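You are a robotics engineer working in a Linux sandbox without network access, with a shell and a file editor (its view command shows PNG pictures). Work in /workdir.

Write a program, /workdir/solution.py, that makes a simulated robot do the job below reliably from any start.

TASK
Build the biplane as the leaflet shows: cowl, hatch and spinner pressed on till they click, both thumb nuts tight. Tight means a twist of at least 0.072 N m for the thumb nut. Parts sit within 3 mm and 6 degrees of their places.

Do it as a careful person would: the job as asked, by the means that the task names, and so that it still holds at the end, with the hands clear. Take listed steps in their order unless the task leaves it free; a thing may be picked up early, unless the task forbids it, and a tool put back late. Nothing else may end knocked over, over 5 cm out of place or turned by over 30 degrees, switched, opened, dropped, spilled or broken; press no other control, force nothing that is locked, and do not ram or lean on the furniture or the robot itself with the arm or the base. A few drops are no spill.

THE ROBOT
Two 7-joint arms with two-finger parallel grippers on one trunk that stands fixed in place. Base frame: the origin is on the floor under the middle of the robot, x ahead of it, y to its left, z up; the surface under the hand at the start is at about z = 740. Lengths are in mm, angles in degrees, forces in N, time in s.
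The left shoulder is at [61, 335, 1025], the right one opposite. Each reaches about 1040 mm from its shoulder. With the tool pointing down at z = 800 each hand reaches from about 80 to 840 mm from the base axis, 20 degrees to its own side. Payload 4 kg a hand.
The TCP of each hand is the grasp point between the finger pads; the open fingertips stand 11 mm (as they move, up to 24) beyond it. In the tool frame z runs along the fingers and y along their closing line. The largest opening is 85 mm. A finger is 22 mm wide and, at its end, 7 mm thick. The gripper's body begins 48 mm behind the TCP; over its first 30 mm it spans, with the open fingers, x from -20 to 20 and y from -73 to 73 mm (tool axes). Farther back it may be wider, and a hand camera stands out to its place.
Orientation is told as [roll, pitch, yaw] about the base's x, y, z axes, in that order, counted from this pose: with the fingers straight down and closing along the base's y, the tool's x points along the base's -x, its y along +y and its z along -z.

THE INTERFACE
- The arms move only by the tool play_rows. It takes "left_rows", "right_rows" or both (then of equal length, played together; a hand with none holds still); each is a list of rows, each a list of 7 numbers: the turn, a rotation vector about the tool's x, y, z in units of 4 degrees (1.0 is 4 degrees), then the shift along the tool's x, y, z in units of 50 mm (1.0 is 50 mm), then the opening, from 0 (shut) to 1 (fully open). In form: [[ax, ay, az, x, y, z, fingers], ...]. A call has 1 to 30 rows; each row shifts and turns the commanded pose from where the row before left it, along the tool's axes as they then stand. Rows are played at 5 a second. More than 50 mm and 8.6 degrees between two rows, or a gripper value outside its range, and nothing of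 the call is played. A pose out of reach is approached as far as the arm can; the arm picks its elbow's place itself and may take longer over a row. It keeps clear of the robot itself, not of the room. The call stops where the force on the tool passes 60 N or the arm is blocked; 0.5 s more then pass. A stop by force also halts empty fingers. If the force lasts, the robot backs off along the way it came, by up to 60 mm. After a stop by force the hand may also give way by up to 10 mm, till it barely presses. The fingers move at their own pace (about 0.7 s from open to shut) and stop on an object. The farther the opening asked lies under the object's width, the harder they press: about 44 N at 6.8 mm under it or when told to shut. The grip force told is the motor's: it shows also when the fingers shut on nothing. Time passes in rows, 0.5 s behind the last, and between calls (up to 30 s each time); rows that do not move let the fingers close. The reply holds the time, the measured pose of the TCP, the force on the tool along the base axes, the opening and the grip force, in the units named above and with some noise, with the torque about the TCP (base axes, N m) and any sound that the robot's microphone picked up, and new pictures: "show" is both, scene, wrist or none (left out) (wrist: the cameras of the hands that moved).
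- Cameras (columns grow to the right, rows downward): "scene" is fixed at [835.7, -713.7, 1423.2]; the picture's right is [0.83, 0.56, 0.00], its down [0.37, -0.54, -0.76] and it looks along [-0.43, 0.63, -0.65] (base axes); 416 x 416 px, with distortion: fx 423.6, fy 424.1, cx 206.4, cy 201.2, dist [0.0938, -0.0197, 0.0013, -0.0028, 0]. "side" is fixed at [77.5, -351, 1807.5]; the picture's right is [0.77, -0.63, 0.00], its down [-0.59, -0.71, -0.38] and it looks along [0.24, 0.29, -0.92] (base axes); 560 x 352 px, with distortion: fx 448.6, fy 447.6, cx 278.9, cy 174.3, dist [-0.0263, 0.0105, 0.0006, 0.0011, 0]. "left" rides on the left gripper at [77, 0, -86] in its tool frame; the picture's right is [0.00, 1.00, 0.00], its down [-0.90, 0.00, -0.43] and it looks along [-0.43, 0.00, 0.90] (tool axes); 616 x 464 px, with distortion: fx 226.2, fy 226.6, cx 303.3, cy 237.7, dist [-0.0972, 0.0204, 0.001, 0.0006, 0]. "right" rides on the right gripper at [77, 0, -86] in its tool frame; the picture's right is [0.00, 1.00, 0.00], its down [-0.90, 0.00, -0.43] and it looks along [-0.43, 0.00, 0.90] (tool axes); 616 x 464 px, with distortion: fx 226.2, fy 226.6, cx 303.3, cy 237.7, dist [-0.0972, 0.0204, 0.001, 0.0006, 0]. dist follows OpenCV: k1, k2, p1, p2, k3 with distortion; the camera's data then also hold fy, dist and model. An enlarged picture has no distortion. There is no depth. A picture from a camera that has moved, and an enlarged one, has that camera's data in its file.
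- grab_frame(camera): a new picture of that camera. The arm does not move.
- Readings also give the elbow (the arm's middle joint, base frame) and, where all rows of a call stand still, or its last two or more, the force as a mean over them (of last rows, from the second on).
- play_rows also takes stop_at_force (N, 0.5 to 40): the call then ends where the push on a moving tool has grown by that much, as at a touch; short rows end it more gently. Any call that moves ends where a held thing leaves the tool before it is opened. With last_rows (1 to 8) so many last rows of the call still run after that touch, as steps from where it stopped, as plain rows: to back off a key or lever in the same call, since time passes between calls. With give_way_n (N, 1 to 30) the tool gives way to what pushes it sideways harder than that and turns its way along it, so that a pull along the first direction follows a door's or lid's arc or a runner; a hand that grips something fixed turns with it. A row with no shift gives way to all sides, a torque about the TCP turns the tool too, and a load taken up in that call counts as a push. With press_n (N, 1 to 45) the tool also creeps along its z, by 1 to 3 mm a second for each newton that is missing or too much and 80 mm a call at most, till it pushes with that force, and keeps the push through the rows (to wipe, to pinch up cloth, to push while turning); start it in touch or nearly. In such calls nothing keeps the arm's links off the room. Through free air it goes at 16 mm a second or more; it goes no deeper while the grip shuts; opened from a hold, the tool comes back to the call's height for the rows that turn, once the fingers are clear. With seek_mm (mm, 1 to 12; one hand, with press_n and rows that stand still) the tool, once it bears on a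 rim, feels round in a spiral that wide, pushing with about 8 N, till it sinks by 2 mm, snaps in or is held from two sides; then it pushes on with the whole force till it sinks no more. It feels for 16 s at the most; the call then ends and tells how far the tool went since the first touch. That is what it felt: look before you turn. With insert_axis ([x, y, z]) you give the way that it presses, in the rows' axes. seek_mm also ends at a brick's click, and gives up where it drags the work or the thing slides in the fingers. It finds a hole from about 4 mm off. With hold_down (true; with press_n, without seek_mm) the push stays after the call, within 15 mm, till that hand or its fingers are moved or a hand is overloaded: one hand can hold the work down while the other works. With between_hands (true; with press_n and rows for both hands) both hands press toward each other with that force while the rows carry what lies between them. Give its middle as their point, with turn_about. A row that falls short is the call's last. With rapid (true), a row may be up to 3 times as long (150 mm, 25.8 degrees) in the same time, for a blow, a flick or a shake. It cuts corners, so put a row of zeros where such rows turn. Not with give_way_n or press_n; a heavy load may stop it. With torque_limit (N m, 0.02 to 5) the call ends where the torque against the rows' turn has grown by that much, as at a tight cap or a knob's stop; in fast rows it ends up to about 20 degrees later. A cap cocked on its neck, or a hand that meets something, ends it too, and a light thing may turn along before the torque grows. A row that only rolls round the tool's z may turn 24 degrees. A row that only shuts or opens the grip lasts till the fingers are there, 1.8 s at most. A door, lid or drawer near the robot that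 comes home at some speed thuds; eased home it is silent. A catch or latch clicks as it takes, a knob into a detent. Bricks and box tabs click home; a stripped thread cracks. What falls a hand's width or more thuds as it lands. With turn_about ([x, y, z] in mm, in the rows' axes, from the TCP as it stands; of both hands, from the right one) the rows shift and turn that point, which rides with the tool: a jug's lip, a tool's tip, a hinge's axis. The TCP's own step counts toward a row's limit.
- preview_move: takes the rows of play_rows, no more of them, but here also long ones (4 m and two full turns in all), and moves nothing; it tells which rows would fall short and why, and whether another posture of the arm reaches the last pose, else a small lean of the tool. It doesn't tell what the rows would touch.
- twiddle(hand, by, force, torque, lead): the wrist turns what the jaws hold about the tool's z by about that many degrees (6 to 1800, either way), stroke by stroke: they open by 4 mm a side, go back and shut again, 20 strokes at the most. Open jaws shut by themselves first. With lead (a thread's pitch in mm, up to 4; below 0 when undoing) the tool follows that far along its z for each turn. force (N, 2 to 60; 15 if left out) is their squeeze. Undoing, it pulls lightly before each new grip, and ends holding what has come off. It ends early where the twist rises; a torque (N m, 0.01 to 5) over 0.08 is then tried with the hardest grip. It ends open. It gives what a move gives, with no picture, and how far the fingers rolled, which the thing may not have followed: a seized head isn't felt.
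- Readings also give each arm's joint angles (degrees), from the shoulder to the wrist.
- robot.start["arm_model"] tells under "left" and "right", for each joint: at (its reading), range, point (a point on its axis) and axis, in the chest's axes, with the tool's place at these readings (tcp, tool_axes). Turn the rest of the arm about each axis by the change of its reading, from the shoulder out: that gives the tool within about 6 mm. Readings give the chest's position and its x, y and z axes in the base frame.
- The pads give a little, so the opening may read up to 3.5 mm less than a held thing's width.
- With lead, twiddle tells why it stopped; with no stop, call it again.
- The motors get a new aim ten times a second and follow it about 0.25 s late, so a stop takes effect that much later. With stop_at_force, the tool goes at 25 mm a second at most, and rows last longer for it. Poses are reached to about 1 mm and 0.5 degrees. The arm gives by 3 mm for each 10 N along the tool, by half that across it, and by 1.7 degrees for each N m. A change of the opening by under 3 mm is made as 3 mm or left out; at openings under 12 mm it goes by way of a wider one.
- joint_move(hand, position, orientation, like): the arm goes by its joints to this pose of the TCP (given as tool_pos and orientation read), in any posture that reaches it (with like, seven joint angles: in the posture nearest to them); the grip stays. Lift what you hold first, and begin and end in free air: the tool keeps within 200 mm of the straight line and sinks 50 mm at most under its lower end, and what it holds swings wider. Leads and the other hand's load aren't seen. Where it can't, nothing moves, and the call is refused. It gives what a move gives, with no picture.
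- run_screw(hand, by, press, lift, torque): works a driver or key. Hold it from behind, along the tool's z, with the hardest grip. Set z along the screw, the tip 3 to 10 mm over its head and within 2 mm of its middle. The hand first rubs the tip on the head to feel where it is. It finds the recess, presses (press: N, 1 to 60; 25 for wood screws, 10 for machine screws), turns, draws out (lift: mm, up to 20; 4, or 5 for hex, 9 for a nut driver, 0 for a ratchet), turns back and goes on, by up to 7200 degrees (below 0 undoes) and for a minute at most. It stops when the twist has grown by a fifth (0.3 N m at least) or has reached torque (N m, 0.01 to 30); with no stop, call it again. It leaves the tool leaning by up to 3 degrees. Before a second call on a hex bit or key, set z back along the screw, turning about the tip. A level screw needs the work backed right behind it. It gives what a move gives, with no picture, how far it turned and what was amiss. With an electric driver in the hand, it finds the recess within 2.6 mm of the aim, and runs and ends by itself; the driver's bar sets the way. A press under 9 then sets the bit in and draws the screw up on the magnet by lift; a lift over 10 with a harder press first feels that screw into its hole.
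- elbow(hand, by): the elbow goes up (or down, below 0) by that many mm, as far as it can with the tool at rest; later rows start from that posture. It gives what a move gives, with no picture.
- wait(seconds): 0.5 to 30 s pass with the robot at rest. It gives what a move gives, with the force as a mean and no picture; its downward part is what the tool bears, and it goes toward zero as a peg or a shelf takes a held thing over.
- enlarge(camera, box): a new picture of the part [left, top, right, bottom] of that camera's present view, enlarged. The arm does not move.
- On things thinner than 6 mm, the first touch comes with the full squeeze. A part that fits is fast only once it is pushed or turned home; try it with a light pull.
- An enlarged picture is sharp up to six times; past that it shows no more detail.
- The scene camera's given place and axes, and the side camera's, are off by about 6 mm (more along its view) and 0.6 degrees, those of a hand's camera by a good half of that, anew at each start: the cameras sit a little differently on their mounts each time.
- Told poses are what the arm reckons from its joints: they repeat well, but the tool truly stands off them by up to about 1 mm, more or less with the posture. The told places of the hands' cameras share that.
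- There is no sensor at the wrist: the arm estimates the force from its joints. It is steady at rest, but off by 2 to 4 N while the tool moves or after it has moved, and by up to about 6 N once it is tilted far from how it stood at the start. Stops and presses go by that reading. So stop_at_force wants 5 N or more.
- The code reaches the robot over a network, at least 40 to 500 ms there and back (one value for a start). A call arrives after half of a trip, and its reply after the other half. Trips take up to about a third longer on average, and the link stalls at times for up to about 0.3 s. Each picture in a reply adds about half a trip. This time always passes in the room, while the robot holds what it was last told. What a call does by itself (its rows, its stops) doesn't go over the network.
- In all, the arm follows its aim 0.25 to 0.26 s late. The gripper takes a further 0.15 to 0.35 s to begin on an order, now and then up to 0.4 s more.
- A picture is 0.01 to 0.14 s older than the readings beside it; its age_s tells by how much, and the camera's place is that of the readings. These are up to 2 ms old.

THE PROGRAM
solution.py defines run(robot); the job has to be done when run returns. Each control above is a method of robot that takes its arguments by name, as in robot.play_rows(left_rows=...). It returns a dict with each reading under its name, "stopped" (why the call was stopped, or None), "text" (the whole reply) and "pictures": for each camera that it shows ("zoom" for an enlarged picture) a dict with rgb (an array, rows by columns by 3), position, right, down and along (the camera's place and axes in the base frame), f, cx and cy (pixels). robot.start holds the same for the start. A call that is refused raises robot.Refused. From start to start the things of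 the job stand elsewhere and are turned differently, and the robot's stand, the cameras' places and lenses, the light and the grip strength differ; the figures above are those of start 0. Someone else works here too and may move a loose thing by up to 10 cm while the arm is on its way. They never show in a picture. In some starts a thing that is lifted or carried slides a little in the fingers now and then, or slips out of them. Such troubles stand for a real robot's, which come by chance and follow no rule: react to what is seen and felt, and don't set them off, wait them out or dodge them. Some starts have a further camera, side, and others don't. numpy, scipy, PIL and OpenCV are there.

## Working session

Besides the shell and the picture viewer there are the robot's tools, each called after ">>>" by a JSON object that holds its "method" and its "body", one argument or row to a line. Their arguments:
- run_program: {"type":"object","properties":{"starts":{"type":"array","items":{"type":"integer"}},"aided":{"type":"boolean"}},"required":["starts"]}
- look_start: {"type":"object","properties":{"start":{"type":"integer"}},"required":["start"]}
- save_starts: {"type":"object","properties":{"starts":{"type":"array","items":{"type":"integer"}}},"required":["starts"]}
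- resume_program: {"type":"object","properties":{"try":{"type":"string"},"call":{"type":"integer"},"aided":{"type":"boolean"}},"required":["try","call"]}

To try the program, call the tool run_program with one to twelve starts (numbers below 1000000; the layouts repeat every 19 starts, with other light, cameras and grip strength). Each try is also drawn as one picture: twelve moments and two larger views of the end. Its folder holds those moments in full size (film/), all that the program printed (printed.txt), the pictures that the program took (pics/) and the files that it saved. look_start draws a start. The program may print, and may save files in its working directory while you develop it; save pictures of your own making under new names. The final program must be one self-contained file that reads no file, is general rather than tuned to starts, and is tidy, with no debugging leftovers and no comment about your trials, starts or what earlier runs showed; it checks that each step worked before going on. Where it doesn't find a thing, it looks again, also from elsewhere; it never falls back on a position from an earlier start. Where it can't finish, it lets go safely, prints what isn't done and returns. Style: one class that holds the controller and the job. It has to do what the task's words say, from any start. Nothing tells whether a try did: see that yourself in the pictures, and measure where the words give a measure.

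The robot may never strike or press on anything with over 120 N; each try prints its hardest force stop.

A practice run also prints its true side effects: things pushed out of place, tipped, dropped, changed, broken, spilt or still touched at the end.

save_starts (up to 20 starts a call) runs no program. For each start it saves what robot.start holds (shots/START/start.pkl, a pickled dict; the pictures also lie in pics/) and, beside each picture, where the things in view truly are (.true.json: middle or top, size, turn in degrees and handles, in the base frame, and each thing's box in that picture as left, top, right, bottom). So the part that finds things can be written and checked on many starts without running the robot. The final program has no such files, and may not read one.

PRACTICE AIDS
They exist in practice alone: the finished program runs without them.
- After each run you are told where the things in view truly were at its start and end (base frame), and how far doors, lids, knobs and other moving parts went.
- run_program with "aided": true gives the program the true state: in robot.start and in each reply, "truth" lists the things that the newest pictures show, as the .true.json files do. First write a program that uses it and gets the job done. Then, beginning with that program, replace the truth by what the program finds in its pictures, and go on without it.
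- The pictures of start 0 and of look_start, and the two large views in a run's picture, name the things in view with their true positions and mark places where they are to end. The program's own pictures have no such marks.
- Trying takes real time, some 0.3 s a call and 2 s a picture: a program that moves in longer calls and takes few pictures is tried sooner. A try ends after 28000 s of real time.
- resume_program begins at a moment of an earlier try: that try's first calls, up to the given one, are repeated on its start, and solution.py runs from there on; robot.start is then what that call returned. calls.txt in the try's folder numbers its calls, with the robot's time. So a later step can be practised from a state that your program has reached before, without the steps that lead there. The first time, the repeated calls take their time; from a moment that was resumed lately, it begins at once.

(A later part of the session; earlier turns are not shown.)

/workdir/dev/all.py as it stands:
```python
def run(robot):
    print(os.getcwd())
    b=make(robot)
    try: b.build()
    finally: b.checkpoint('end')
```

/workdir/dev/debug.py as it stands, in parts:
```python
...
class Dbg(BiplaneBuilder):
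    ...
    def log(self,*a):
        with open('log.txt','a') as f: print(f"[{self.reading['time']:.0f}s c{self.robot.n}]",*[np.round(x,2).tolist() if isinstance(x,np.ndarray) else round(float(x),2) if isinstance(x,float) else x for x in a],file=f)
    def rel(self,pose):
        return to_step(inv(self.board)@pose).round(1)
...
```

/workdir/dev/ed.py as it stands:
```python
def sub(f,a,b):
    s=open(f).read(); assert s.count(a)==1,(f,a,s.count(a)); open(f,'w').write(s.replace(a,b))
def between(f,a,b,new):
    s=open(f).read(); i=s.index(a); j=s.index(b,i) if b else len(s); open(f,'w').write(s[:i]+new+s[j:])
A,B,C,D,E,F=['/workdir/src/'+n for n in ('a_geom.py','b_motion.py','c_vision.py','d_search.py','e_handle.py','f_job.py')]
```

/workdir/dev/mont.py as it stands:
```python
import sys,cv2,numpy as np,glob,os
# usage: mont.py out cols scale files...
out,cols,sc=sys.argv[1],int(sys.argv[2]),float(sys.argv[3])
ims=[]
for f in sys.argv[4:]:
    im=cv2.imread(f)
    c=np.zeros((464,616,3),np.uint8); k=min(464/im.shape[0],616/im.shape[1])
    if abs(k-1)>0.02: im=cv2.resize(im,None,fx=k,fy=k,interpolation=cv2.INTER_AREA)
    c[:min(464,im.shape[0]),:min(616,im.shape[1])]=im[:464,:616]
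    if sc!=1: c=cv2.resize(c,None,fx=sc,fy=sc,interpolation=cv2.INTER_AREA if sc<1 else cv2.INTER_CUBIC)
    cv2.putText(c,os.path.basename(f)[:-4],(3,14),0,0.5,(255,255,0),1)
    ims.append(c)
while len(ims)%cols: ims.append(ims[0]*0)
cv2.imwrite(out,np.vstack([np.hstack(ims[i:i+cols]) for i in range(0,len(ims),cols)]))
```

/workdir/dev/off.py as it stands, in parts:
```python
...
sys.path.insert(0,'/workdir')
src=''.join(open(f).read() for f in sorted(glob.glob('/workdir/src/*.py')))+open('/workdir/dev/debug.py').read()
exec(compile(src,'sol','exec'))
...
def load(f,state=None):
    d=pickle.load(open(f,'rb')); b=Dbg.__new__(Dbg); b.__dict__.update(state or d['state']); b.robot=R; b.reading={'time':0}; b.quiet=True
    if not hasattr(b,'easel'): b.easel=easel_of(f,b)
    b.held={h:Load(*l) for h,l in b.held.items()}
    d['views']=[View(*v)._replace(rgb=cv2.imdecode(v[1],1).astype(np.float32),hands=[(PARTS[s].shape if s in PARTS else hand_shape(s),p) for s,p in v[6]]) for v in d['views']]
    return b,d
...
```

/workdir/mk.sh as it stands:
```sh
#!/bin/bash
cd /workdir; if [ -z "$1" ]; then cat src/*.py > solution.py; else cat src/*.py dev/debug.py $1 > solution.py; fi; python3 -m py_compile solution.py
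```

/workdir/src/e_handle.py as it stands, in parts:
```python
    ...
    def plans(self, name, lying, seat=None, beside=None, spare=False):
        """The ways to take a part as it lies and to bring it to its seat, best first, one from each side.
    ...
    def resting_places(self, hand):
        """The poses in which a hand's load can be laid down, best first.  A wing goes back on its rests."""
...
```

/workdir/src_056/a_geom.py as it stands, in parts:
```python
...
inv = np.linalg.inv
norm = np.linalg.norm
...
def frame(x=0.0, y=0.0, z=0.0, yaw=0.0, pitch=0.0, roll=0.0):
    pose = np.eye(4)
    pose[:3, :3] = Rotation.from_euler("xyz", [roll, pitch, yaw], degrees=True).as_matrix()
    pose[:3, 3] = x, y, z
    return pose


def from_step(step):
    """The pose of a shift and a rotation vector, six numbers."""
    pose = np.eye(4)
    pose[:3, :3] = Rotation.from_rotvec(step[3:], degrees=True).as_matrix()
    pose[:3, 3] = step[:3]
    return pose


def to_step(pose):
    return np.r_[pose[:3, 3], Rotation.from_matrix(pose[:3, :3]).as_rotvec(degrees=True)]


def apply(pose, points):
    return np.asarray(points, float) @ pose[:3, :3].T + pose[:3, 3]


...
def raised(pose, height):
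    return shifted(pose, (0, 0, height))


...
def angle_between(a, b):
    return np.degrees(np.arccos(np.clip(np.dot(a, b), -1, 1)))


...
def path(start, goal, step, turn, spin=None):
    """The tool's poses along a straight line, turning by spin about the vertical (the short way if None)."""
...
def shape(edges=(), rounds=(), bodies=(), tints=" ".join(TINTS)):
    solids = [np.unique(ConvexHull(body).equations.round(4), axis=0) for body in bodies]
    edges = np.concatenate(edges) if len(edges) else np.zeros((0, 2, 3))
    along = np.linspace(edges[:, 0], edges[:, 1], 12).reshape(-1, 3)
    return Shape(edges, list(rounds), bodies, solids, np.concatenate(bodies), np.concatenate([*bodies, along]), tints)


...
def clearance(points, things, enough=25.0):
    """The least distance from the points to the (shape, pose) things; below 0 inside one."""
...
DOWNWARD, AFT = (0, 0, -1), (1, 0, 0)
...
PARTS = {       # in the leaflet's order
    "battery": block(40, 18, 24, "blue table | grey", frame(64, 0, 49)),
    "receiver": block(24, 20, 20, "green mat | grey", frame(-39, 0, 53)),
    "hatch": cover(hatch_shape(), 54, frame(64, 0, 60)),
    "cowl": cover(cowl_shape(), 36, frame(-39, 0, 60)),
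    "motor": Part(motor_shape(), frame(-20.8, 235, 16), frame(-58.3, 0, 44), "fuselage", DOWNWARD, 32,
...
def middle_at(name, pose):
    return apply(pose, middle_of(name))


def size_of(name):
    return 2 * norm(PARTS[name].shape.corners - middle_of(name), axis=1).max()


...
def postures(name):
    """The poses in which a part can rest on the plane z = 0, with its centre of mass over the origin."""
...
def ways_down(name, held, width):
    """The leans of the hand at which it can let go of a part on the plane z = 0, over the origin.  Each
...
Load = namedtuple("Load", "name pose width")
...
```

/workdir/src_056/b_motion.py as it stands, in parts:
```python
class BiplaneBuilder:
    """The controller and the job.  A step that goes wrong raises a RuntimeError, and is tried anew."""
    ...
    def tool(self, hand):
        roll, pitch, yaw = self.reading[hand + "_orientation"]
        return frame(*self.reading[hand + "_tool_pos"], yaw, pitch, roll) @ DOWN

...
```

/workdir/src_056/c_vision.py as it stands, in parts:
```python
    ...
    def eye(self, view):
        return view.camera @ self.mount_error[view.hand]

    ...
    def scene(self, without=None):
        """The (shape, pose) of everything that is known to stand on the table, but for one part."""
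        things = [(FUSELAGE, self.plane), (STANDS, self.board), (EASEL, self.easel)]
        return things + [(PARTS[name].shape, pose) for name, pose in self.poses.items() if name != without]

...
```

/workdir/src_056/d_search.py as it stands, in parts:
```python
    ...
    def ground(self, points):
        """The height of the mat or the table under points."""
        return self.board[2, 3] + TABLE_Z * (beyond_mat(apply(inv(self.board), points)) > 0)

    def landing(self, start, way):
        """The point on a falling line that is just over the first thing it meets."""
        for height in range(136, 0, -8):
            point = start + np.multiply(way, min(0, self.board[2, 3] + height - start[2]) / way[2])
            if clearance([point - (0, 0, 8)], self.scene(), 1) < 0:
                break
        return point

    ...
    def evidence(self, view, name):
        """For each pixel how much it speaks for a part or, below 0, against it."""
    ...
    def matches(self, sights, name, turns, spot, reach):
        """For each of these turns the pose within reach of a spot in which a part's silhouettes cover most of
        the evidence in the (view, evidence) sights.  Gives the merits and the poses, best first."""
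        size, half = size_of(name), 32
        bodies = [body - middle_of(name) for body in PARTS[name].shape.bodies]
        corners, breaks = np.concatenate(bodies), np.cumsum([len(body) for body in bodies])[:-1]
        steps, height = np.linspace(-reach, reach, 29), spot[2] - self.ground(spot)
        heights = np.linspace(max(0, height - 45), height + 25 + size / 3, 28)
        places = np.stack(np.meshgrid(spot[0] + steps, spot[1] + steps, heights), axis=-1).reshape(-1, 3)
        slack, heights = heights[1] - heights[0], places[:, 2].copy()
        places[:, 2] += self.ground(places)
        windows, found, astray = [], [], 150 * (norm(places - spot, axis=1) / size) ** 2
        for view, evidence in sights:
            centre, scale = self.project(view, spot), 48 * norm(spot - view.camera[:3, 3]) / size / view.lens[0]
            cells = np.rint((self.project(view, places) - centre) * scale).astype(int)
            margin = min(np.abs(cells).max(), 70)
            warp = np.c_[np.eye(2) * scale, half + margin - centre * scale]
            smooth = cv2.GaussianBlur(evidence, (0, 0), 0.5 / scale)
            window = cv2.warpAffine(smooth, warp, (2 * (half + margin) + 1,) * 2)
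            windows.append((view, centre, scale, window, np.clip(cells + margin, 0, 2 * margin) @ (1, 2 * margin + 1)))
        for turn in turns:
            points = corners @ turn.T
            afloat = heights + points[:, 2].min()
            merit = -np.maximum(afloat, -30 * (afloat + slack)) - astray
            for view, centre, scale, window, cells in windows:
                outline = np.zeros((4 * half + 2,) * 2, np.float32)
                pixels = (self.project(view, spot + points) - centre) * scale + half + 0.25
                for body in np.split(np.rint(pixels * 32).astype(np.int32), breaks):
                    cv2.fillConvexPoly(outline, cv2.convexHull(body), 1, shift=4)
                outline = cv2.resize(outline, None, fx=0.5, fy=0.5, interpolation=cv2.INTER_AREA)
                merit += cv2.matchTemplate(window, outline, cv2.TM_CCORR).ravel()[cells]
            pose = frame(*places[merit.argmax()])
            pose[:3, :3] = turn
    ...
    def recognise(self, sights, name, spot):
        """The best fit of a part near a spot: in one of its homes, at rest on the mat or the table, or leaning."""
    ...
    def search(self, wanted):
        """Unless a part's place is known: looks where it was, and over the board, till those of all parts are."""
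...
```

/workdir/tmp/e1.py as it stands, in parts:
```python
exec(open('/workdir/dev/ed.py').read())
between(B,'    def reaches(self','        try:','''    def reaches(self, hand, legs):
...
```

```bash
cd /workdir && grep -n "" runs/056_start257/log.txt | sed -n '/c503\] fit150/,/rec164/p' | cut -c1-170 | head -30; sed -n 503,545p runs/056_start257/calls.txt | cut -c1-110; python3 dev/mont.py /tmp/m.jpg 2 0.8 runs/056_start257/f157_search_0.jpg runs/056_start257/f158_Rtailplane_0.jpg runs/056_start257/f164_Rtailplane_0.jpg runs/056_start257/f152_Rtailplane_0.jpg
```

```text
260:[709s c503] fit150 easel 1.00 doubt 0.34 d [-10.7, -44.2, 0.2, 0.2, 0.1, -1.2]
261:[709s c503] cand151 tailplane [[167.0, 49.0]]
262:[739s c534] rec152 tailplane 0.34 [157.4, -19.9, 5.1, 179.2, 16.1, 0.0] awk 180 15.1s
263:[766s c539] fit153 easel 0.48 doubt 0.43 d [-12.4, -34.3, 0.0, 0.1, -0.5, -1.1]
264:[766s c539] fit154 easel 1.00 doubt 0.30 d [-9.7, 76.7, 0.6, -0.2, -0.3, -1.1]
265:[766s c539] fit155 easel 1.00 doubt 0.30 d [-9.7, 16.7, 0.6, -0.2, -0.3, -1.1]
266:[766s c539] fit156 easel 1.00 doubt 0.30 d [-9.7, -43.3, 0.6, -0.2, -0.3, -1.1]
267:[766s c539] cand157 tailplane [[135.0, -6.0]]
268:[783s c566] rec158 tailplane 0.39 [152.1, -16.1, 6.8, -11.4, -30.7, 6.4] awk 63 14.7s
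269:[804s c570] fit159 easel 0.00 doubt inf d [0.0, -0.0, 0.0, 0.0, 0.0, 0.0]
270:[804s c570] fit160 easel 0.00 doubt inf d [0.0, 0.0, 0.0, 0.0, 0.0, 0.0]
271:[804s c570] fit161 easel 0.00 doubt inf d [0.0, 0.0, 0.0, 0.0, 0.0, 0.0]
272:[804s c570] fit162 easel 0.00 doubt inf d [0.0, 0.0, 0.0, 0.0, 0.0, 0.0]
273:[804s c570] cand163 tailplane [[133.0, 11.0]]
274:[829s c600] rec164 tailplane 0.51 [149.4, -13.9, 10.9, -172.2, -15.1, -45.2] awk 180 13.2s
503 708.8 s grab_frame
504 709.4 s preview_move
505 716.0 s play_rows
506 717.7 s play_rows
507 717.8 s preview_move
508 724.5 s play_rows
509 726.2 s play_rows
510 727.3 s wait
511 727.4 s enlarge
512 727.8 s preview_move
513 728.1 s preview_move
514 728.2 s preview_move
515 728.6 s preview_move
516 728.8 s preview_move
517 729.1 s preview_move
518 729.2 s preview_move
519 730.0 s preview_move
520 730.1 s preview_move
521 730.9 s preview_move
522 731.0 s preview_move
523 737.7 s play_rows
524 739.3 s play_rows
525 739.4 s preview_move
526 739.9 s preview_move
527 740.0 s preview_move
528 740.4 s preview_move
529 740.6 s preview_move
530 741.0 s preview_move
531 741.1 s preview_move
532 741.5 s preview_move
533 741.6 s preview_move
534 742.0 s preview_move
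535 757.2 s preview_move
536 763.8 s play_rows
537 765.4 s play_rows
538 766.5 s wait
539 766.7 s grab_frame
540 767.4 s preview_move
541 769.5 s play_rows
542 770.6 s wait
543 770.7 s enlarge
544 771.1 s preview_move
545 771.5 s preview_move
```

View /tmp/m.jpg

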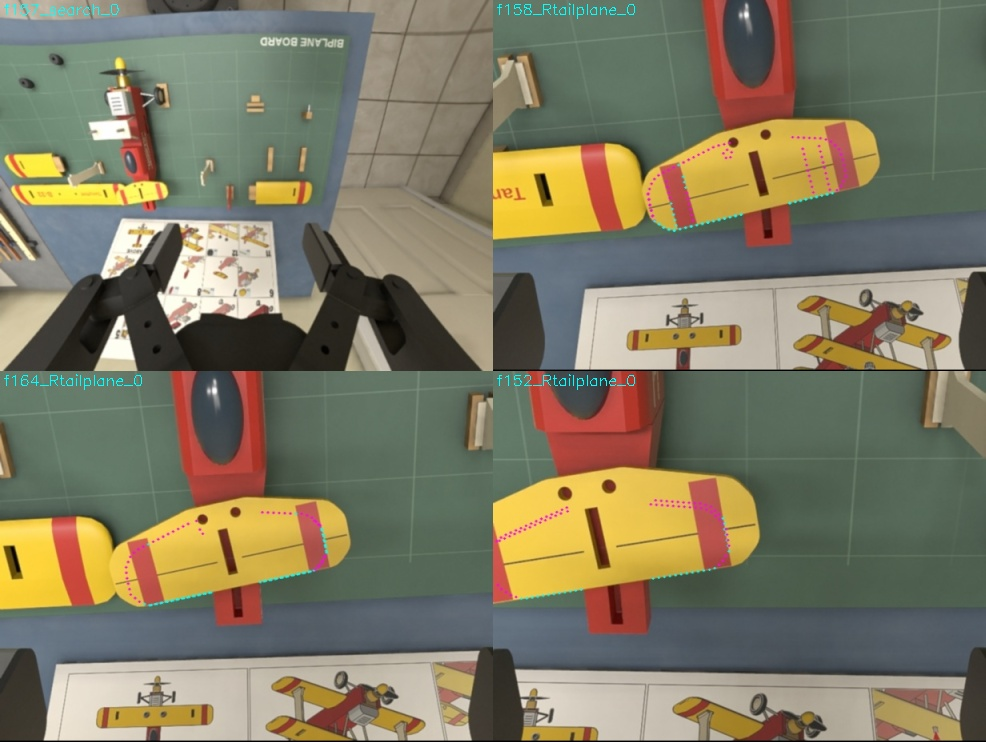

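```bash
cd /workdir && cat > dev/t41.py <<'E'
exec(open('/workdir/dev/off.py').read())
name='tailplane'
for f in sorted(glob.glob('/workdir/runs/056_start257/f*_Rtailplane.pkl'))[1:3]:
    b,d=load(f); b.tried=[]
    s=[(v,b.evidence(v,name)) for v in d['views']]
    spot=d['spot']; size=size_of(name)
    yaws = np.array([frame(yaw=yaw)[:3, :3] for yaw in range(0, 360, 6)])
    resting = [yaws @ posture[:3, :3] for posture in postures(name)]
    for reach in (size / 2 + 15, size / 2):
        p=b.matches(s, name, np.concatenate(resting)[::2], spot, reach)[0]; spot = middle_at(name, p); print(b.rel(p))
    for x in (116,120):
      g=b.board@frame(x,-6,65,9)
      mid=frame(*middle_at(name,g))
      for sp in ((3,3,3,6,6,6),(1,1,1,3,3,3)):
        fit=BiplaneBuilder.fit(b,d['views'],name,g,sp,mid); g=fit.pose
      print('true guess',fit.score,b.rel(g),clearance(apply(g,PARTS[name].shape.points),b.scene(),0))
E
python3 dev/t41.py; grep -n "def fuselage_shape" -A32 src/a_geom.py
```

```text
[131.4  -9.   40.8   0.    0.   12.2]
[148.3 -13.1   5.5   0.    0.   12.2]
true guess 0.8403141361256544 [118.4  -7.   62.4  -0.6 -12.9   9.6] 0
true guess 0.8403141361256544 [118.4  -7.   62.4  -0.6 -13.    9.6] 0
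[139.8 -12.9  20.6   0.    0.   12.2]
[ 186.    -6.5   -2.5   -0.    -0.  -167.8]
true guess 0.887468030690537 [118.8  -6.9  62.5  -0.4 -13.    9.6] 0
true guess 0.887468030690537 [118.8  -6.9  62.5  -0.5 -13.    9.6] 0
241:def fuselage_shape():
242-    deck = [(-58, 0), (-58, 15.5), (-62.7, 15.5), (-62.7, 11.8), (-65.9, 11.8), (-65.9, 18.9),
243-            (95.7, 18.9), (143.2, 12), (182.1, 12), (182.1, 0)]
244-    side = [line([(x, y, 60) for x, y in deck]),
245-            line([(-65.9, 18.9, 60), (-65.9, 18.9, 22), (95.7, 18.9, 22)]),
246-            line([(-16.9, 19, 25.5), (19.9, 19, 25.5), (19.9, 19, 32.4), (-16.9, 19, 32.4)], True)]
247-    top = [rect(-53.5, -24.5, -15.5, 15.5, 63), rect(-51.5, -26.5, -10.5, 10.5, 63),
248-           rect(40.5, 87.5, -15.5, 15.5, 63), rect(43.5, 84.5, -9.5, 9.5, 63),
249-           rect(-14, 14, -33, 33, 111.8), rect(154.6, 177.6, -2.5, 2.5, 60)]
250-    pillars = [np.r_[box(x - 2, x + 2, 12, 16, 60, 61), box(at - 2, at + 2, 24, 28, 108, 109)]
251-               for x, at in ((-15, -9), (24, 9))]
252-    bodies = [box(-65.9, 95.7, -18.9, 18.9, 22, 60), box(-14, 14, -33, 33, 108.7, 111.8),
253-              np.r_[box(95, 95.7, -18.9, 18.9, 22, 60), box(143, 143.2, -12, 12, 44, 60)],
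254-              box(143, 182.1, -12, 12, 44, 60), box(-53.5, -24.5, -15.5, 15.5, 60, 63),
255-              box(40.5, 87.5, -15.5, 15.5, 60, 63), box(152, 182, -8, 8, 0, 44)]
256-    bodies += both_sides(pillars + [box(-2.5, 2.5, 21.5, 26.5, 111, 128), box(146, 150, 6, 10, 60, 68),
257-                                    box(-73, -27, 39, 61, 0, 8), box(-68, -32, 44, 56, 0, 36),
258-                                    np.r_[box(-62, -36, 0, 19, 20, 26), box(-52, -48, 44, 45, 16, 20)]])
259-    return shape([mirrored(np.concatenate(side))] + top, bodies=bodies, tints="red wood grey")
260-
261-
262-def stands_shape():
263-    bodies = [box(-33, -14.5, 218, 252, 0, 6), box(-47, -33, 228, 242, 0, 5),
264-              box(-14.5, -4, 330, 340, 0, 36), box(-30, -14.5, 333, 337, 28, 32),
265-              box(-52, -41, -345, -335, 0, 36), box(-60, -52, -342, -338, 28, 32), box(143, 181, 170, 187, 0, 11)]
266-    bodies += both_sides([box(82, 112, 127, 143, 0, 8)])
267-    bodies += [box(x0, x1, y - 6, y + 6, 0, 12) for x0, x1, y in (
268-        (55, 111, 268), (55, 111, 342), (132, 196, 258), (132, 196, 344), (52, 116, -258),
269-        (52, 116, -344), (132, 196, -160), (132, 196, -320))]
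270-    return shape(bodies=bodies, tints="wood gold grey")
271-
272-
273-def block_shape(length, width, height, tints):
```

```bash
cd /workdir && cat > dev/t42.py <<'E'
exec(open('/workdir/dev/off.py').read())
name='tailplane'; ims=[]
for f in sorted(glob.glob('/workdir/runs/056_start257/f*_Rtailplane.pkl'))[1:3]:
    b,d=load(f); b.tried=[]
    v=d['views'][0]; e=b.evidence(v,name)
    ims.append(cv2.resize(((e+1)*127).astype(np.uint8),None,fx=.7,fy=.7))
cv2.imwrite('/tmp/m.png',np.hstack(ims)); print(PARTS[name].shape.tints, [ (s.tints) for s,_ in b.scene()])
E
python3 dev/t42.py
```

```text
yellow red | gold grey ['red wood grey', 'wood gold grey', 'mat table grey wood gold yellow red green blue', 'red | wood grey', 'yellow red wood | gold grey', 'yellow red wood | gold grey', 'wood | grey', 'wood | grey', 'yellow red | gold grey', 'grey wood', 'grey wood', 'blue table | grey', 'green mat | grey', 'red | grey blue table', 'grey wood mat', 'gold wood | yellow grey', 'grey wood', 'yellow | gold grey']
```

View /tmp/m.png

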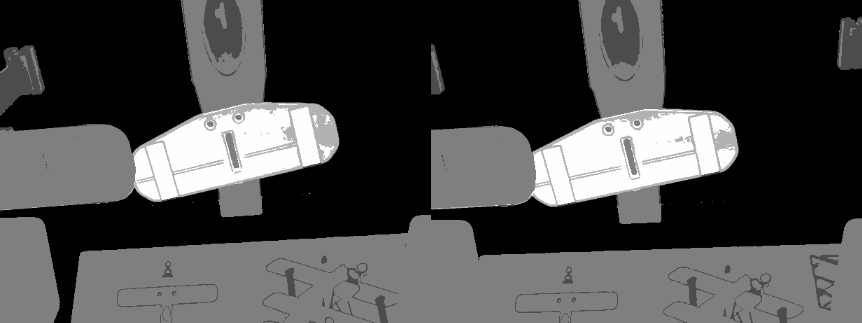

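```bash
cd /workdir && nproc && cat > dev/reg.py <<'E'
import sys,os,glob,pickle,time
from multiprocessing import Pool
srcdir=sys.argv[1]
exec(open('/workdir/dev/off.py').read().replace('/workdir/src/','/workdir/%s/'%srcdir))
def one(f):
    try:
        b,d=load(f); b.tried=[]
        name=os.path.basename(f)[:-4].split('_R',1)[1].replace('_',' ')
        name=next(n for n in PARTS if n.replace(' ','')==name.replace(' ',''))
        s=[(v,b.evidence(v,name)) for v in d['views']]
        fit=BiplaneBuilder.recognise(b,s,name,d['spot'])
        return f,name,fit.score,fit.pose,b.board
    except Exception as e: return f,repr(e),0,None,None
fs=[]
for r in sys.argv[3:]:
    for run in sorted(glob.glob('/workdir/runs/%s_start*'%r)):
        g=sorted(glob.glob(run+'/f*_R*.pkl'))
        fs+=[f for f in g if int(os.path.basename(f)[1:4])>60][:8]
print(len(fs))
with Pool(os.cpu_count()) as p: out=p.map(one,fs,1)
pickle.dump(out,open(sys.argv[2],'wb'))
E
cat > /tmp/e.py <<'E'
exec(open('/workdir/dev/ed.py').read())
sub(D,'''        slack, heights = heights[1] - heights[0], places[:, 2].copy()
''','''        slack, heights = heights[1] - heights[0], places[:, 2].copy()
        perch = self.landing(spot + (0, 0, 150), DOWNWARD)[2] - 4 - self.ground(spot)      # it may lie on something
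''')
sub(D,'''            merit = -np.maximum(afloat, -30 * (afloat + slack)) - astray
''','''            merit = -np.maximum(np.minimum(afloat, np.abs(afloat - perch) + 5), -30 * (afloat + slack)) - astray
''')
E
python3 /tmp/e.py; sed -i 's/for f in sorted(glob.glob(\(.*\)))\[1:3\]:/for f in sorted(glob.glob(\1))[:4]:/' dev/t41.py; cat > dev/t43.py <<'E'
exec(open('/workdir/dev/off.py').read())
name='tailplane'
for f in sorted(glob.glob('/workdir/runs/056_start257/f*_Rtailplane.pkl'))[:4]:
    b,d=load(f); b.tried=[]
    s=[(v,b.evidence(v,name)) for v in d['views']]
    fit=b.recognise(s,name,d['spot']); print(fit.score,None if fit.pose is None else b.rel(fit.pose))
E
python3 dev/t43.py; ls runs/05[1-6]_start*/f*_R*.pkl | wc -l; ls runs | cut -c1-3 | uniq -c | tail -12
```

```text
2
0.31714285714285717 [147.9 -14.2  12.6 163.4   6.7  28.1]
0.8003141361256544 [118.4  -7.   62.4  -0.6 -13.    9.5]
0.847468030690537 [118.9  -6.9  62.4  -0.5 -13.1   9.6]
0.805953002610966 [118.5  -6.8  62.6  -0.5 -13.    9.6]
338
     12 045
      1 046
      1 047
      1 048
      1 049
      1 050
     12 051
      1 052
      1 053
     12 054
      1 055
     12 056
```

```bash
cd /workdir && time python3 dev/reg.py src /tmp/new.pkl 051 054 056 && cat > dev/regcmp.py <<'E'
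exec(open('/workdir/dev/off.py').read())
import re
out=pickle.load(open('/tmp/new.pkl','rb')); same=0
for f,name,score,pose,board in out:
    n=int(os.path.basename(f)[1:4]); log=open(os.path.dirname(f)+'/log.txt').read()
    m=re.search(r'rec%d [a-z ]+ ([\d.]+) (\[.*?\]|None)'%n,log)
    if not m or pose is None: print(f[14:],name,score,m and m.group(0)); continue
    old=float(m.group(1)); op=eval(m.group(2))
    d=0 if op is None else norm(middle_at(name,inv(board)@pose)-middle_at(name,from_step(np.array(op,float))))
    if (abs(old-score)>0.06 or d>3) and max(old,score)>0.6: print(f[14:],'old %.2f new %.2f d %.1f'%(old,score,d),op,np.round(to_step(inv(board)@pose),0))
    else: same+=1
print(same,len(out))
E
python3 dev/regcmp.py
```

```text
70
051_start206/f253_Rrightnut.pkl right nut 0.028764568764568767 None
051_start206/f281_Rrightnut.pkl old 0.62 new 0.54 d 17.6 [30.6, 25.7, 8.7, 87.5, -12.8, -141.1] [ 25.  42.  14.  -3. 116.  -2.]
051_start211/f155_Rfin.pkl old 0.57 new 0.66 d 0.1 [226.8, 54.8, -3.4, -89.5, -42.5, -3.7] [227.  55.  -3. -90. -41.  -2.]
051_start211/f166_Rfin.pkl old 0.60 new 0.68 d 0.1 [225.5, 54.8, -1.4, -93.5, -34.2, 3.2] [225.  55.  -1. -93. -34.   3.]
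051_start211/f175_Rfin.pkl old 0.59 new 0.65 d 0.1 [225.5, 54.9, -1.3, -93.5, -33.8, 3.6] [226.  55.  -1. -93. -34.   3.]
054_start224/f134_Rmotor.pkl old 0.30 new 0.80 d 23.6 [-54.9, 9.1, 44.7, 0.3, 0.2, 0.6] [-59.   0.  68. 175.   1.   6.]
054_start224/f140_Rmotor.pkl motor 0.8218855465884078 None
054_start224/f146_Rmotor.pkl motor 0.9279169187336156 None
054_start224/f152_Rmotor.pkl old 0.16 new 0.88 d 45.8 [-72.5, 6.5, 0.0, -86.2, 56.4, 86.3] [-59.  -0.  66. 175.   0.   3.]
054_start224/f158_Rmotor.pkl old 0.42 new 0.92 d 0.9 [-62.5, -0.9, 53.8, -4.5, 32.9, -0.6] [-58.  -0.  66. 175.  -0.   3.]
054_start224/f164_Rmotor.pkl old 0.08 new 0.85 d 45.6 [-70.0, -0.8, -0.1, -124.5, 5.8, 124.5] [-59.   0.  66. 175.   0.   4.]
054_start224/f170_Rmotor.pkl old 0.31 new 0.84 d 19.4 [-72.0, 3.5, 62.4, -123.2, -9.2, 125.4] [-59.   0.  67. 175.   1.   4.]
054_start224/f181_Rmotor.pkl motor 0.0 None
056_start257/f158_Rtailplane.pkl old 0.39 new 0.80 d 61.2 [152.1, -16.1, 6.8, -11.4, -30.7, 6.4] [118.  -7.  62.  -1. -13.  10.]
056_start257/f164_Rtailplane.pkl old 0.51 new 0.85 d 60.9 [149.4, -13.9, 10.9, -172.2, -15.1, -45.2] [119.  -7.  62.  -0. -13.  10.]
056_start257/f185_Rtailplane.pkl old 0.51 new 0.81 d 62.0 [150.1, -15.8, 10.7, 164.8, 10.4, 45.1] [118.  -7.  63.  -1. -13.  10.]
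056_start257/f197_Rtailplane.pkl old 0.41 new 0.81 d 60.0 [151.8, -17.3, 8.6, -10.7, -30.8, 6.6] [119.  -7.  63.  -0. -13.  10.]
056_start257/f203_Rtailplane.pkl old 0.45 new 0.81 d 57.6 [147.7, -16.5, 14.5, 161.9, 9.1, 44.2] [119.  -7.  63.  -1. -13.  10.]
056_start257/f229_Rtailplane.pkl old 0.38 new 0.82 d 62.5 [153.1, -14.6, 5.6, -1.5, -30.4, 9.1] [119.  -7.  63.  -1. -13.  10.]
51 70
real	2m25.293s
user	4m39.358s
sys	0m2.585s
```

```bash
cd /workdir && grep -n "except" src/*.py dev/debug.py; cat src/b_motion.py
```

```text
src/b_motion.py:105:        except self.robot.Refused:
src/f_job.py:207:            except (RuntimeError, self.robot.Refused) as trouble:
src/f_job.py:225:            except (RuntimeError, self.robot.Refused) as trouble:
dev/debug.py:121:        except Exception as e:
class BiplaneBuilder:
    """The controller and the job.  A step that goes wrong raises a RuntimeError, and is tried anew."""

    def __init__(self, robot):
        self.robot = robot
        self.reading = robot.start
        self.aim = {hand: self.tool(hand) for hand in HANDS}
        self.opening = {hand: FULL_OPENING for hand in HANDS}
        self.wide = {hand: robot.start["pictures"][hand] for hand in HANDS}
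        self.told_mount = {hand: inv(self.tool(hand)) @ self.camera_pose(self.wide[hand]) for hand in HANDS}
        self.mount_error = {hand: np.eye(4) for hand in HANDS}
        self.board = None       # the board's pose
        self.plane = None       # the same for the fuselage, which has some play on the board
        self.easel = None       # and for the leaflet's easel
        self.poses = {}         # where the parts that are not in a hand were last seen
        self.lost = {}          # where to look first for a part that has been lost sight of
        self.held = {}          # hand: Load
        self.mounted = []
        self.clicked = False    # whether a click has been heard since it was last listened for
        self.fast = False       # whether the part in work has clicked on or got tight
        self.tried = []         # the kinds of the plans and pushes that have been tried on the part in work

    @staticmethod
    def require(condition, complaint):
        if not condition:
            raise RuntimeError(complaint)

    @staticmethod
    def other(hand):
        return "right" if hand == "left" else "left"

    # ------------------------------------------------------------------------------- moving

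    def tool(self, hand):
        roll, pitch, yaw = self.reading[hand + "_orientation"]
        return frame(*self.reading[hand + "_tool_pos"], yaw, pitch, roll) @ DOWN

    def width(self, hand):
        return self.reading[hand + "_grip_width"]

    def force(self, hand):
        return np.array(self.reading[hand + "_ft_force"])

    def note(self, reply):
        self.reading = reply
        self.clicked |= "snap" in (reply.get("heard") or "")

    def wait(self):
        self.note(self.robot.wait(seconds=0.5))

    def rows(self, hand, start, goal, step=40.0, turn=8.0, spin=None):
        poses = path(start, goal, step, turn, spin)
        return [[*(change[3:] / 4).tolist(), *(change[:3] / 50).tolist(), self.opening[hand] / FULL_OPENING]
                for change in map(to_step, inv(poses[:-1]) @ poses[1:])]

    def play(self, hand, rows, goal, **options):
        """Plays rows that end at goal; False if the hand was stopped or fell short."""
        for first in range(0, len(rows), 30):
            self.note(self.robot.play_rows(**{hand + "_rows": rows[first:first + 30]}, **options))
            if self.reading["stopped"]:
                break
        miss, stopped = to_step(inv(goal) @ self.tool(hand)), self.reading["stopped"]
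        arrived = not stopped and norm(miss[:3]) < 25 and norm(miss[3:]) < 5
        if not arrived:
            self.wait()
        self.aim[hand] = goal if arrived else self.tool(hand)
        if hand in self.held and self.width(hand) < self.held[hand].width / 2:
            name, held, _ = self.held.pop(hand)
            self.lost[name] = self.landing(middle_at(name, self.tool(hand) @ held), DOWNWARD)
            raise RuntimeError(f"the {name} slipped out of the fingers")
        self.require(options or not stopped or "held thing" in stopped, f"the {hand} arm was {stopped}")
        return arrived

    def move(self, hand, goal, step=40.0, **options):
        start = self.aim[hand]
        if self.play(hand, self.rows(hand, start, goal, step), goal, **options):
            return True
        way = goal[:3, 3] - start[:3, 3]
        if "stop_at_force" in options and norm(way) > 1:
            share = (self.tool(hand)[:3, 3] - start[:3, 3]) @ way / (way @ way)
            self.aim[hand] = shifted(start, way * share)
        return False

    def rest(self, hand):
        """Lets a hand in free air come to rest, and learns from what it misses its aim by."""
        self.wait()
        miss = to_step(inv(self.aim[hand]) @ self.tool(hand))
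        near = norm(miss[:3]) < 1.3 and norm(miss[3:]) < 0.6
        self.aim[hand] = self.aim[hand] @ from_step(miss * (0.5 if near else 1))

    def set_fingers(self, hand, width):
        self.opening[hand] = float(np.clip(width, 0, FULL_OPENING))
        self.play(hand, self.rows(hand, self.aim[hand], self.aim[hand]) * 3, self.aim[hand])

    def reaches(self, hand, legs):
        """Whether the arm can follow these (pose, spin) legs from where it is."""
        starts = [self.aim[hand]] + [goal for goal, _ in legs]
        for turn in (15, 25, 45):
            rows = [row for start, (goal, spin) in zip(starts, legs)
                    for row in self.rows(hand, start, goal, 8 * turn, turn, spin)]
            if len(rows) <= 30:
                break
        try:
            return "fall short" not in self.robot.preview_move(**{hand + "_rows": rows})["text"]
        except self.robot.Refused:
            return False

    def bearing(self, hand, pose):
        """The direction of a pose from the foot of this hand's arm."""
        foot = self.robot.start["arm_model"][hand]["point"][0]
        return np.degrees(np.arctan2(pose[1, 3] - foot[1], pose[0, 3] - foot[0]))

    def roll(self, hand):
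        """The last joint's angle as it would be if the arm did not swing its elbow to spare that joint."""
        told, tool = self.reading[hand + "_joint angles"][6], self.aim[hand]
        return told + wrap(180 + HANDS[hand] * (self.bearing(hand, tool) - heading(tool @ DOWN)) - told)

    def spins(self, hand, start, goal, roll):
        """The turns about the vertical that lead to goal, each with the last joint's expected angle."""
        short = wrap(heading(goal @ DOWN) - heading(start @ DOWN))
        swing = wrap(self.bearing(hand, goal) - self.bearing(hand, start))
        options = [(spin, roll + HANDS[hand] * (swing - spin)) for spin in (short, short - 360, short + 360)]
        options.sort(key=lambda option: max(abs(option[1]), 150) + abs(option[0]) / 12)
        return [option for option in options if abs(option[1]) < 205]

    def passing_height(self, hand, tool, least=HIGH):
        """The TCP's height at which the hand and its load pass over what lies under this pose, and by the
        least height over the board."""
        clouds = [hand_points(width)[::7] for width in (0, 45, 85)]
        if hand in self.held:
            name, pose, width = self.held[hand]
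            clouds = hand_points(round(width))[::3], apply(pose, PARTS[name].shape.points)
        points, height = apply(tool, np.concatenate(clouds)), HIGH
        lift = self.board[2, 3] - points[:, 2].min()
        while height > least and (free := clearance(points + (0, 0, lift + height), self.scene(), 70) - 20) > 3:
            height = max(height - free, least)
        return tool[2, 3] + lift + height

    def routes(self, hand, start, goal, roll):
        """The ways up, across and down to goal: their legs, and the last joint's expected angle.  A load is
        carried low, so that it does not fall far if it slips; an empty hand goes low only for more reach."""
        for least, (spin, end) in product((LOW,) if hand in self.held else (HIGH, LOW),
                                          self.spins(hand, start, goal, roll)):
            heights = np.array([self.passing_height(hand, tool, least) for tool in path(start, goal, 25, 8, spin)])
            heights[[0, -1]] = np.maximum(heights[[0, -1]], (start[2, 3], goal[2, 3]))
            slopes = np.outer(np.arange(-300, 301, 5), np.linspace(-0.5, 0.5, len(heights)))
            ramps = slopes + (heights - slopes).max(axis=1, keepdims=True)
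            first, last = min(ramps[:, [0, -1]], key=lambda ends: ends.sum() + 2 * ends.max())
            yield [(raised(start, first - start[2, 3]), None), (raised(goal, last - goal[2, 3]), spin),
                   (goal, None)], end

    def route(self, hand, goal, then=(), later=None):
        """Legs to goal, from where the poses in then and, by another route, later can be reached too."""
        for legs, roll in self.routes(hand, self.aim[hand], goal, self.roll(hand)):
            near = legs + [(pose, None) for pose in then]
            if self.reaches(hand, near) and (later is None or any(
                    self.reaches(hand, near + more) for more, _ in self.routes(hand, near[-1][0], later, roll))):
                return legs
        return None

    def follow(self, hand, legs):
        rows, start = [], self.aim[hand]
        for goal, spin in legs:
            if spin or not np.allclose(start, goal):
                rows += self.rows(hand, start, goal, spin=spin)
            start = goal
        return self.play(hand, rows, start) if rows else True

    def travel(self, hand, goal, then=()):
        legs = self.route(hand, goal, then)
        return legs is not None and self.follow(hand, legs)

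    def wound_up(self, hand):
        """Whether an arm has got into a posture in which its joints are soon at their ends."""
        first, second, third, _, fifth = self.reading[hand + "_joint angles"][:5]
        return abs(first) > 85 or second < 0 or max(abs(third), abs(fifth)) > 125

    def park(self, hand, unwind=False):
        """Takes a hand out of the other's way, with its camera facing the board's middle, and its arm back to
        the usual posture if need be."""
        side, height = HANDS[hand], self.board[2, 3] + 280
        place = frame(440, self.board[1, 3] / 2 + side * 440, height)
        there = norm((self.aim[hand] - place)[:3, 3]) < 20 or any(
            self.travel(hand, place @ frame(yaw=yaw) @ DOWN) for yaw in (-side * 90, heading(self.aim[hand] @ DOWN)))
        if unwind or not there or self.wound_up(hand):
            self.move(hand, raised(self.aim[hand], max(0, height - self.aim[hand][2, 3])))
            for shift, yaw in product(((0, 0, 0), (90, 0, 90)), (-side * 90, 0, 180)):
                with suppress(self.robot.Refused):
                    self.note(self.robot.joint_move(hand=hand, position=(place[:3, 3] + shift).tolist(),
                                                    orientation=[0, 0, yaw], like=USUAL_POSTURE))
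                    self.aim[hand] = self.tool(hand)
                    return
            self.require(there, f"the {hand} arm finds no way aside")
```

```bash
cd /workdir && cat > /tmp/e.py <<'E'
exec(open('/workdir/dev/ed.py').read())
s=open(F).read()
s=s.replace('''            except (RuntimeError, self.robot.Refused) as trouble:
                print(f"{name}: {trouble}")''','''            except Exception as trouble:       # whatever it is, the hands are cleared and the plane is looked at
                print(f"{name}: {trouble}")''').replace('''            except (RuntimeError, self.robot.Refused) as trouble:
                print(f"{step''','''            except Exception as trouble:
                print(f"{step''')
open(F,'w').write(s)
E
python3 /tmp/e.py; cat > dev/t44.py <<'E'
exec(open('/workdir/dev/off.py').read())
b,d=load(glob.glob('/workdir/runs/056_start258/f201_*.pkl')[0]); b.tried=[]
name='right nut'
b.poses[name]=b.board@from_step(np.array([-41.5,-242.3,9.3,-63.2,73.,63.2]))
print(list(b.plans(name,b.poses[name],spare=True)))
plan=next(b.plans(name,b.poses[name]))
b.held['right']=Load(name,inv(plan.grip.tool),17.5); del b.poses[name]
b.aim['right']=raised(plan.pose@plan.grip.tool,30)
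for place in islice(b.resting_places('right'),3):
    print(b.rel(place),place[:3,2].round(2))
place=next(b.resting_places('right')); del b.held['right']
# fallen on its side, top the same way
top=place[:3,2]*(1,1,0); top/=norm(top)
p=np.eye(4); p[:3,2]=top; p[:3,0]=(0,0,-1); p[:3,1]=np.cross(top,p[:3,0]); p[:3,3]=(*place[:2,3],b.board[2,3]+9)
b.poses[name]=p
for plan in b.plans(name,p):
    ws=ways_down(name, inv(plan.grip.tool), plan.grip.width)
    i=np.argmin([c for c,_ in ws])
    lean = angle_between((plan.pose @ plan.grip.tool)[:3, 2], DOWNWARD)
    print('lean %.0f'%lean,'axis %.0f'%angle_between(plan.grip.tool[:3,2],DOWNWARD),'gap',plan.gap,'cost',plan.grip.cost,'down',np.round([c for c,_ in ws]).astype(int),'tot %.0f'%(ws[i][0]+plan.grip.cost/2+lean/8-plan.gap))
E
python3 dev/t44.py; ./mk.sh dev/all.py; awk 'length>120' src/*.py
```

```text
[]
[ -44.4 -236.5    6.    20.    57.7  -34.6] [ 0.68 -0.54  0.5 ]
[ -45.6 -239.2    6.     4.3   59.9   -7.4] [ 0.86 -0.12  0.5 ]
[ -34.4 -240.8    6.   -86.4    6.2  149.6] [-0.86  0.12  0.5 ]
lean 0 axis 90 gap 16 cost 0.0 down [ 98 105  96 160  79 225] tot 63
lean 0 axis 90 gap 16 cost 0.0 down [ 98  96 105  79 160  70] tot 54
lean 15 axis 75 gap 16 cost 0.0 down [ 95 100  78 107  69 163] tot 55
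lean 15 axis 105 gap 16 cost 0.0 down [104 158  99 221  98 205] tot 84
lean 15 axis 75 gap 16 cost 0.0 down [ 95  78  99  69 107  21] tot 7
lean 15 axis 105 gap 16 cost 0.0 down [104  99 158  98 221  83] tot 68
lean 30 axis 120 gap 16 cost 2.0 down [157 105 219 101 198  99] tot 88
lean 30 axis 60 gap 16 cost 2.0 down [ 76  96  67 101  19 108] tot 7
lean 30 axis 60 gap 16 cost 2.0 down [ 76  67  96  19 101  12] tot 1
lean 30 axis 120 gap 16 cost 2.0 down [157 219 105 198 101 198] tot 90
lean 45 axis 45 gap 16 cost 4.0 down [ 66  78  17  98  11 103] tot 2
lean 45 axis 135 gap 16 cost 4.0 down [218 158 197 107 190 102] tot 94
lean 45 axis 135 gap 16 cost 4.0 down [218 197 158 190 107 193] tot 98
lean 45 axis 45 gap 16 cost 10.0 down [66 17 78 11 98 14] tot 5
lean 60 axis 30 gap 16 cost 6.0 down [16 67  9 79 13 99] tot 4
lean 60 axis 150 gap 16 cost 6.0 down [195 219 192 160 202 108] tot 103
```

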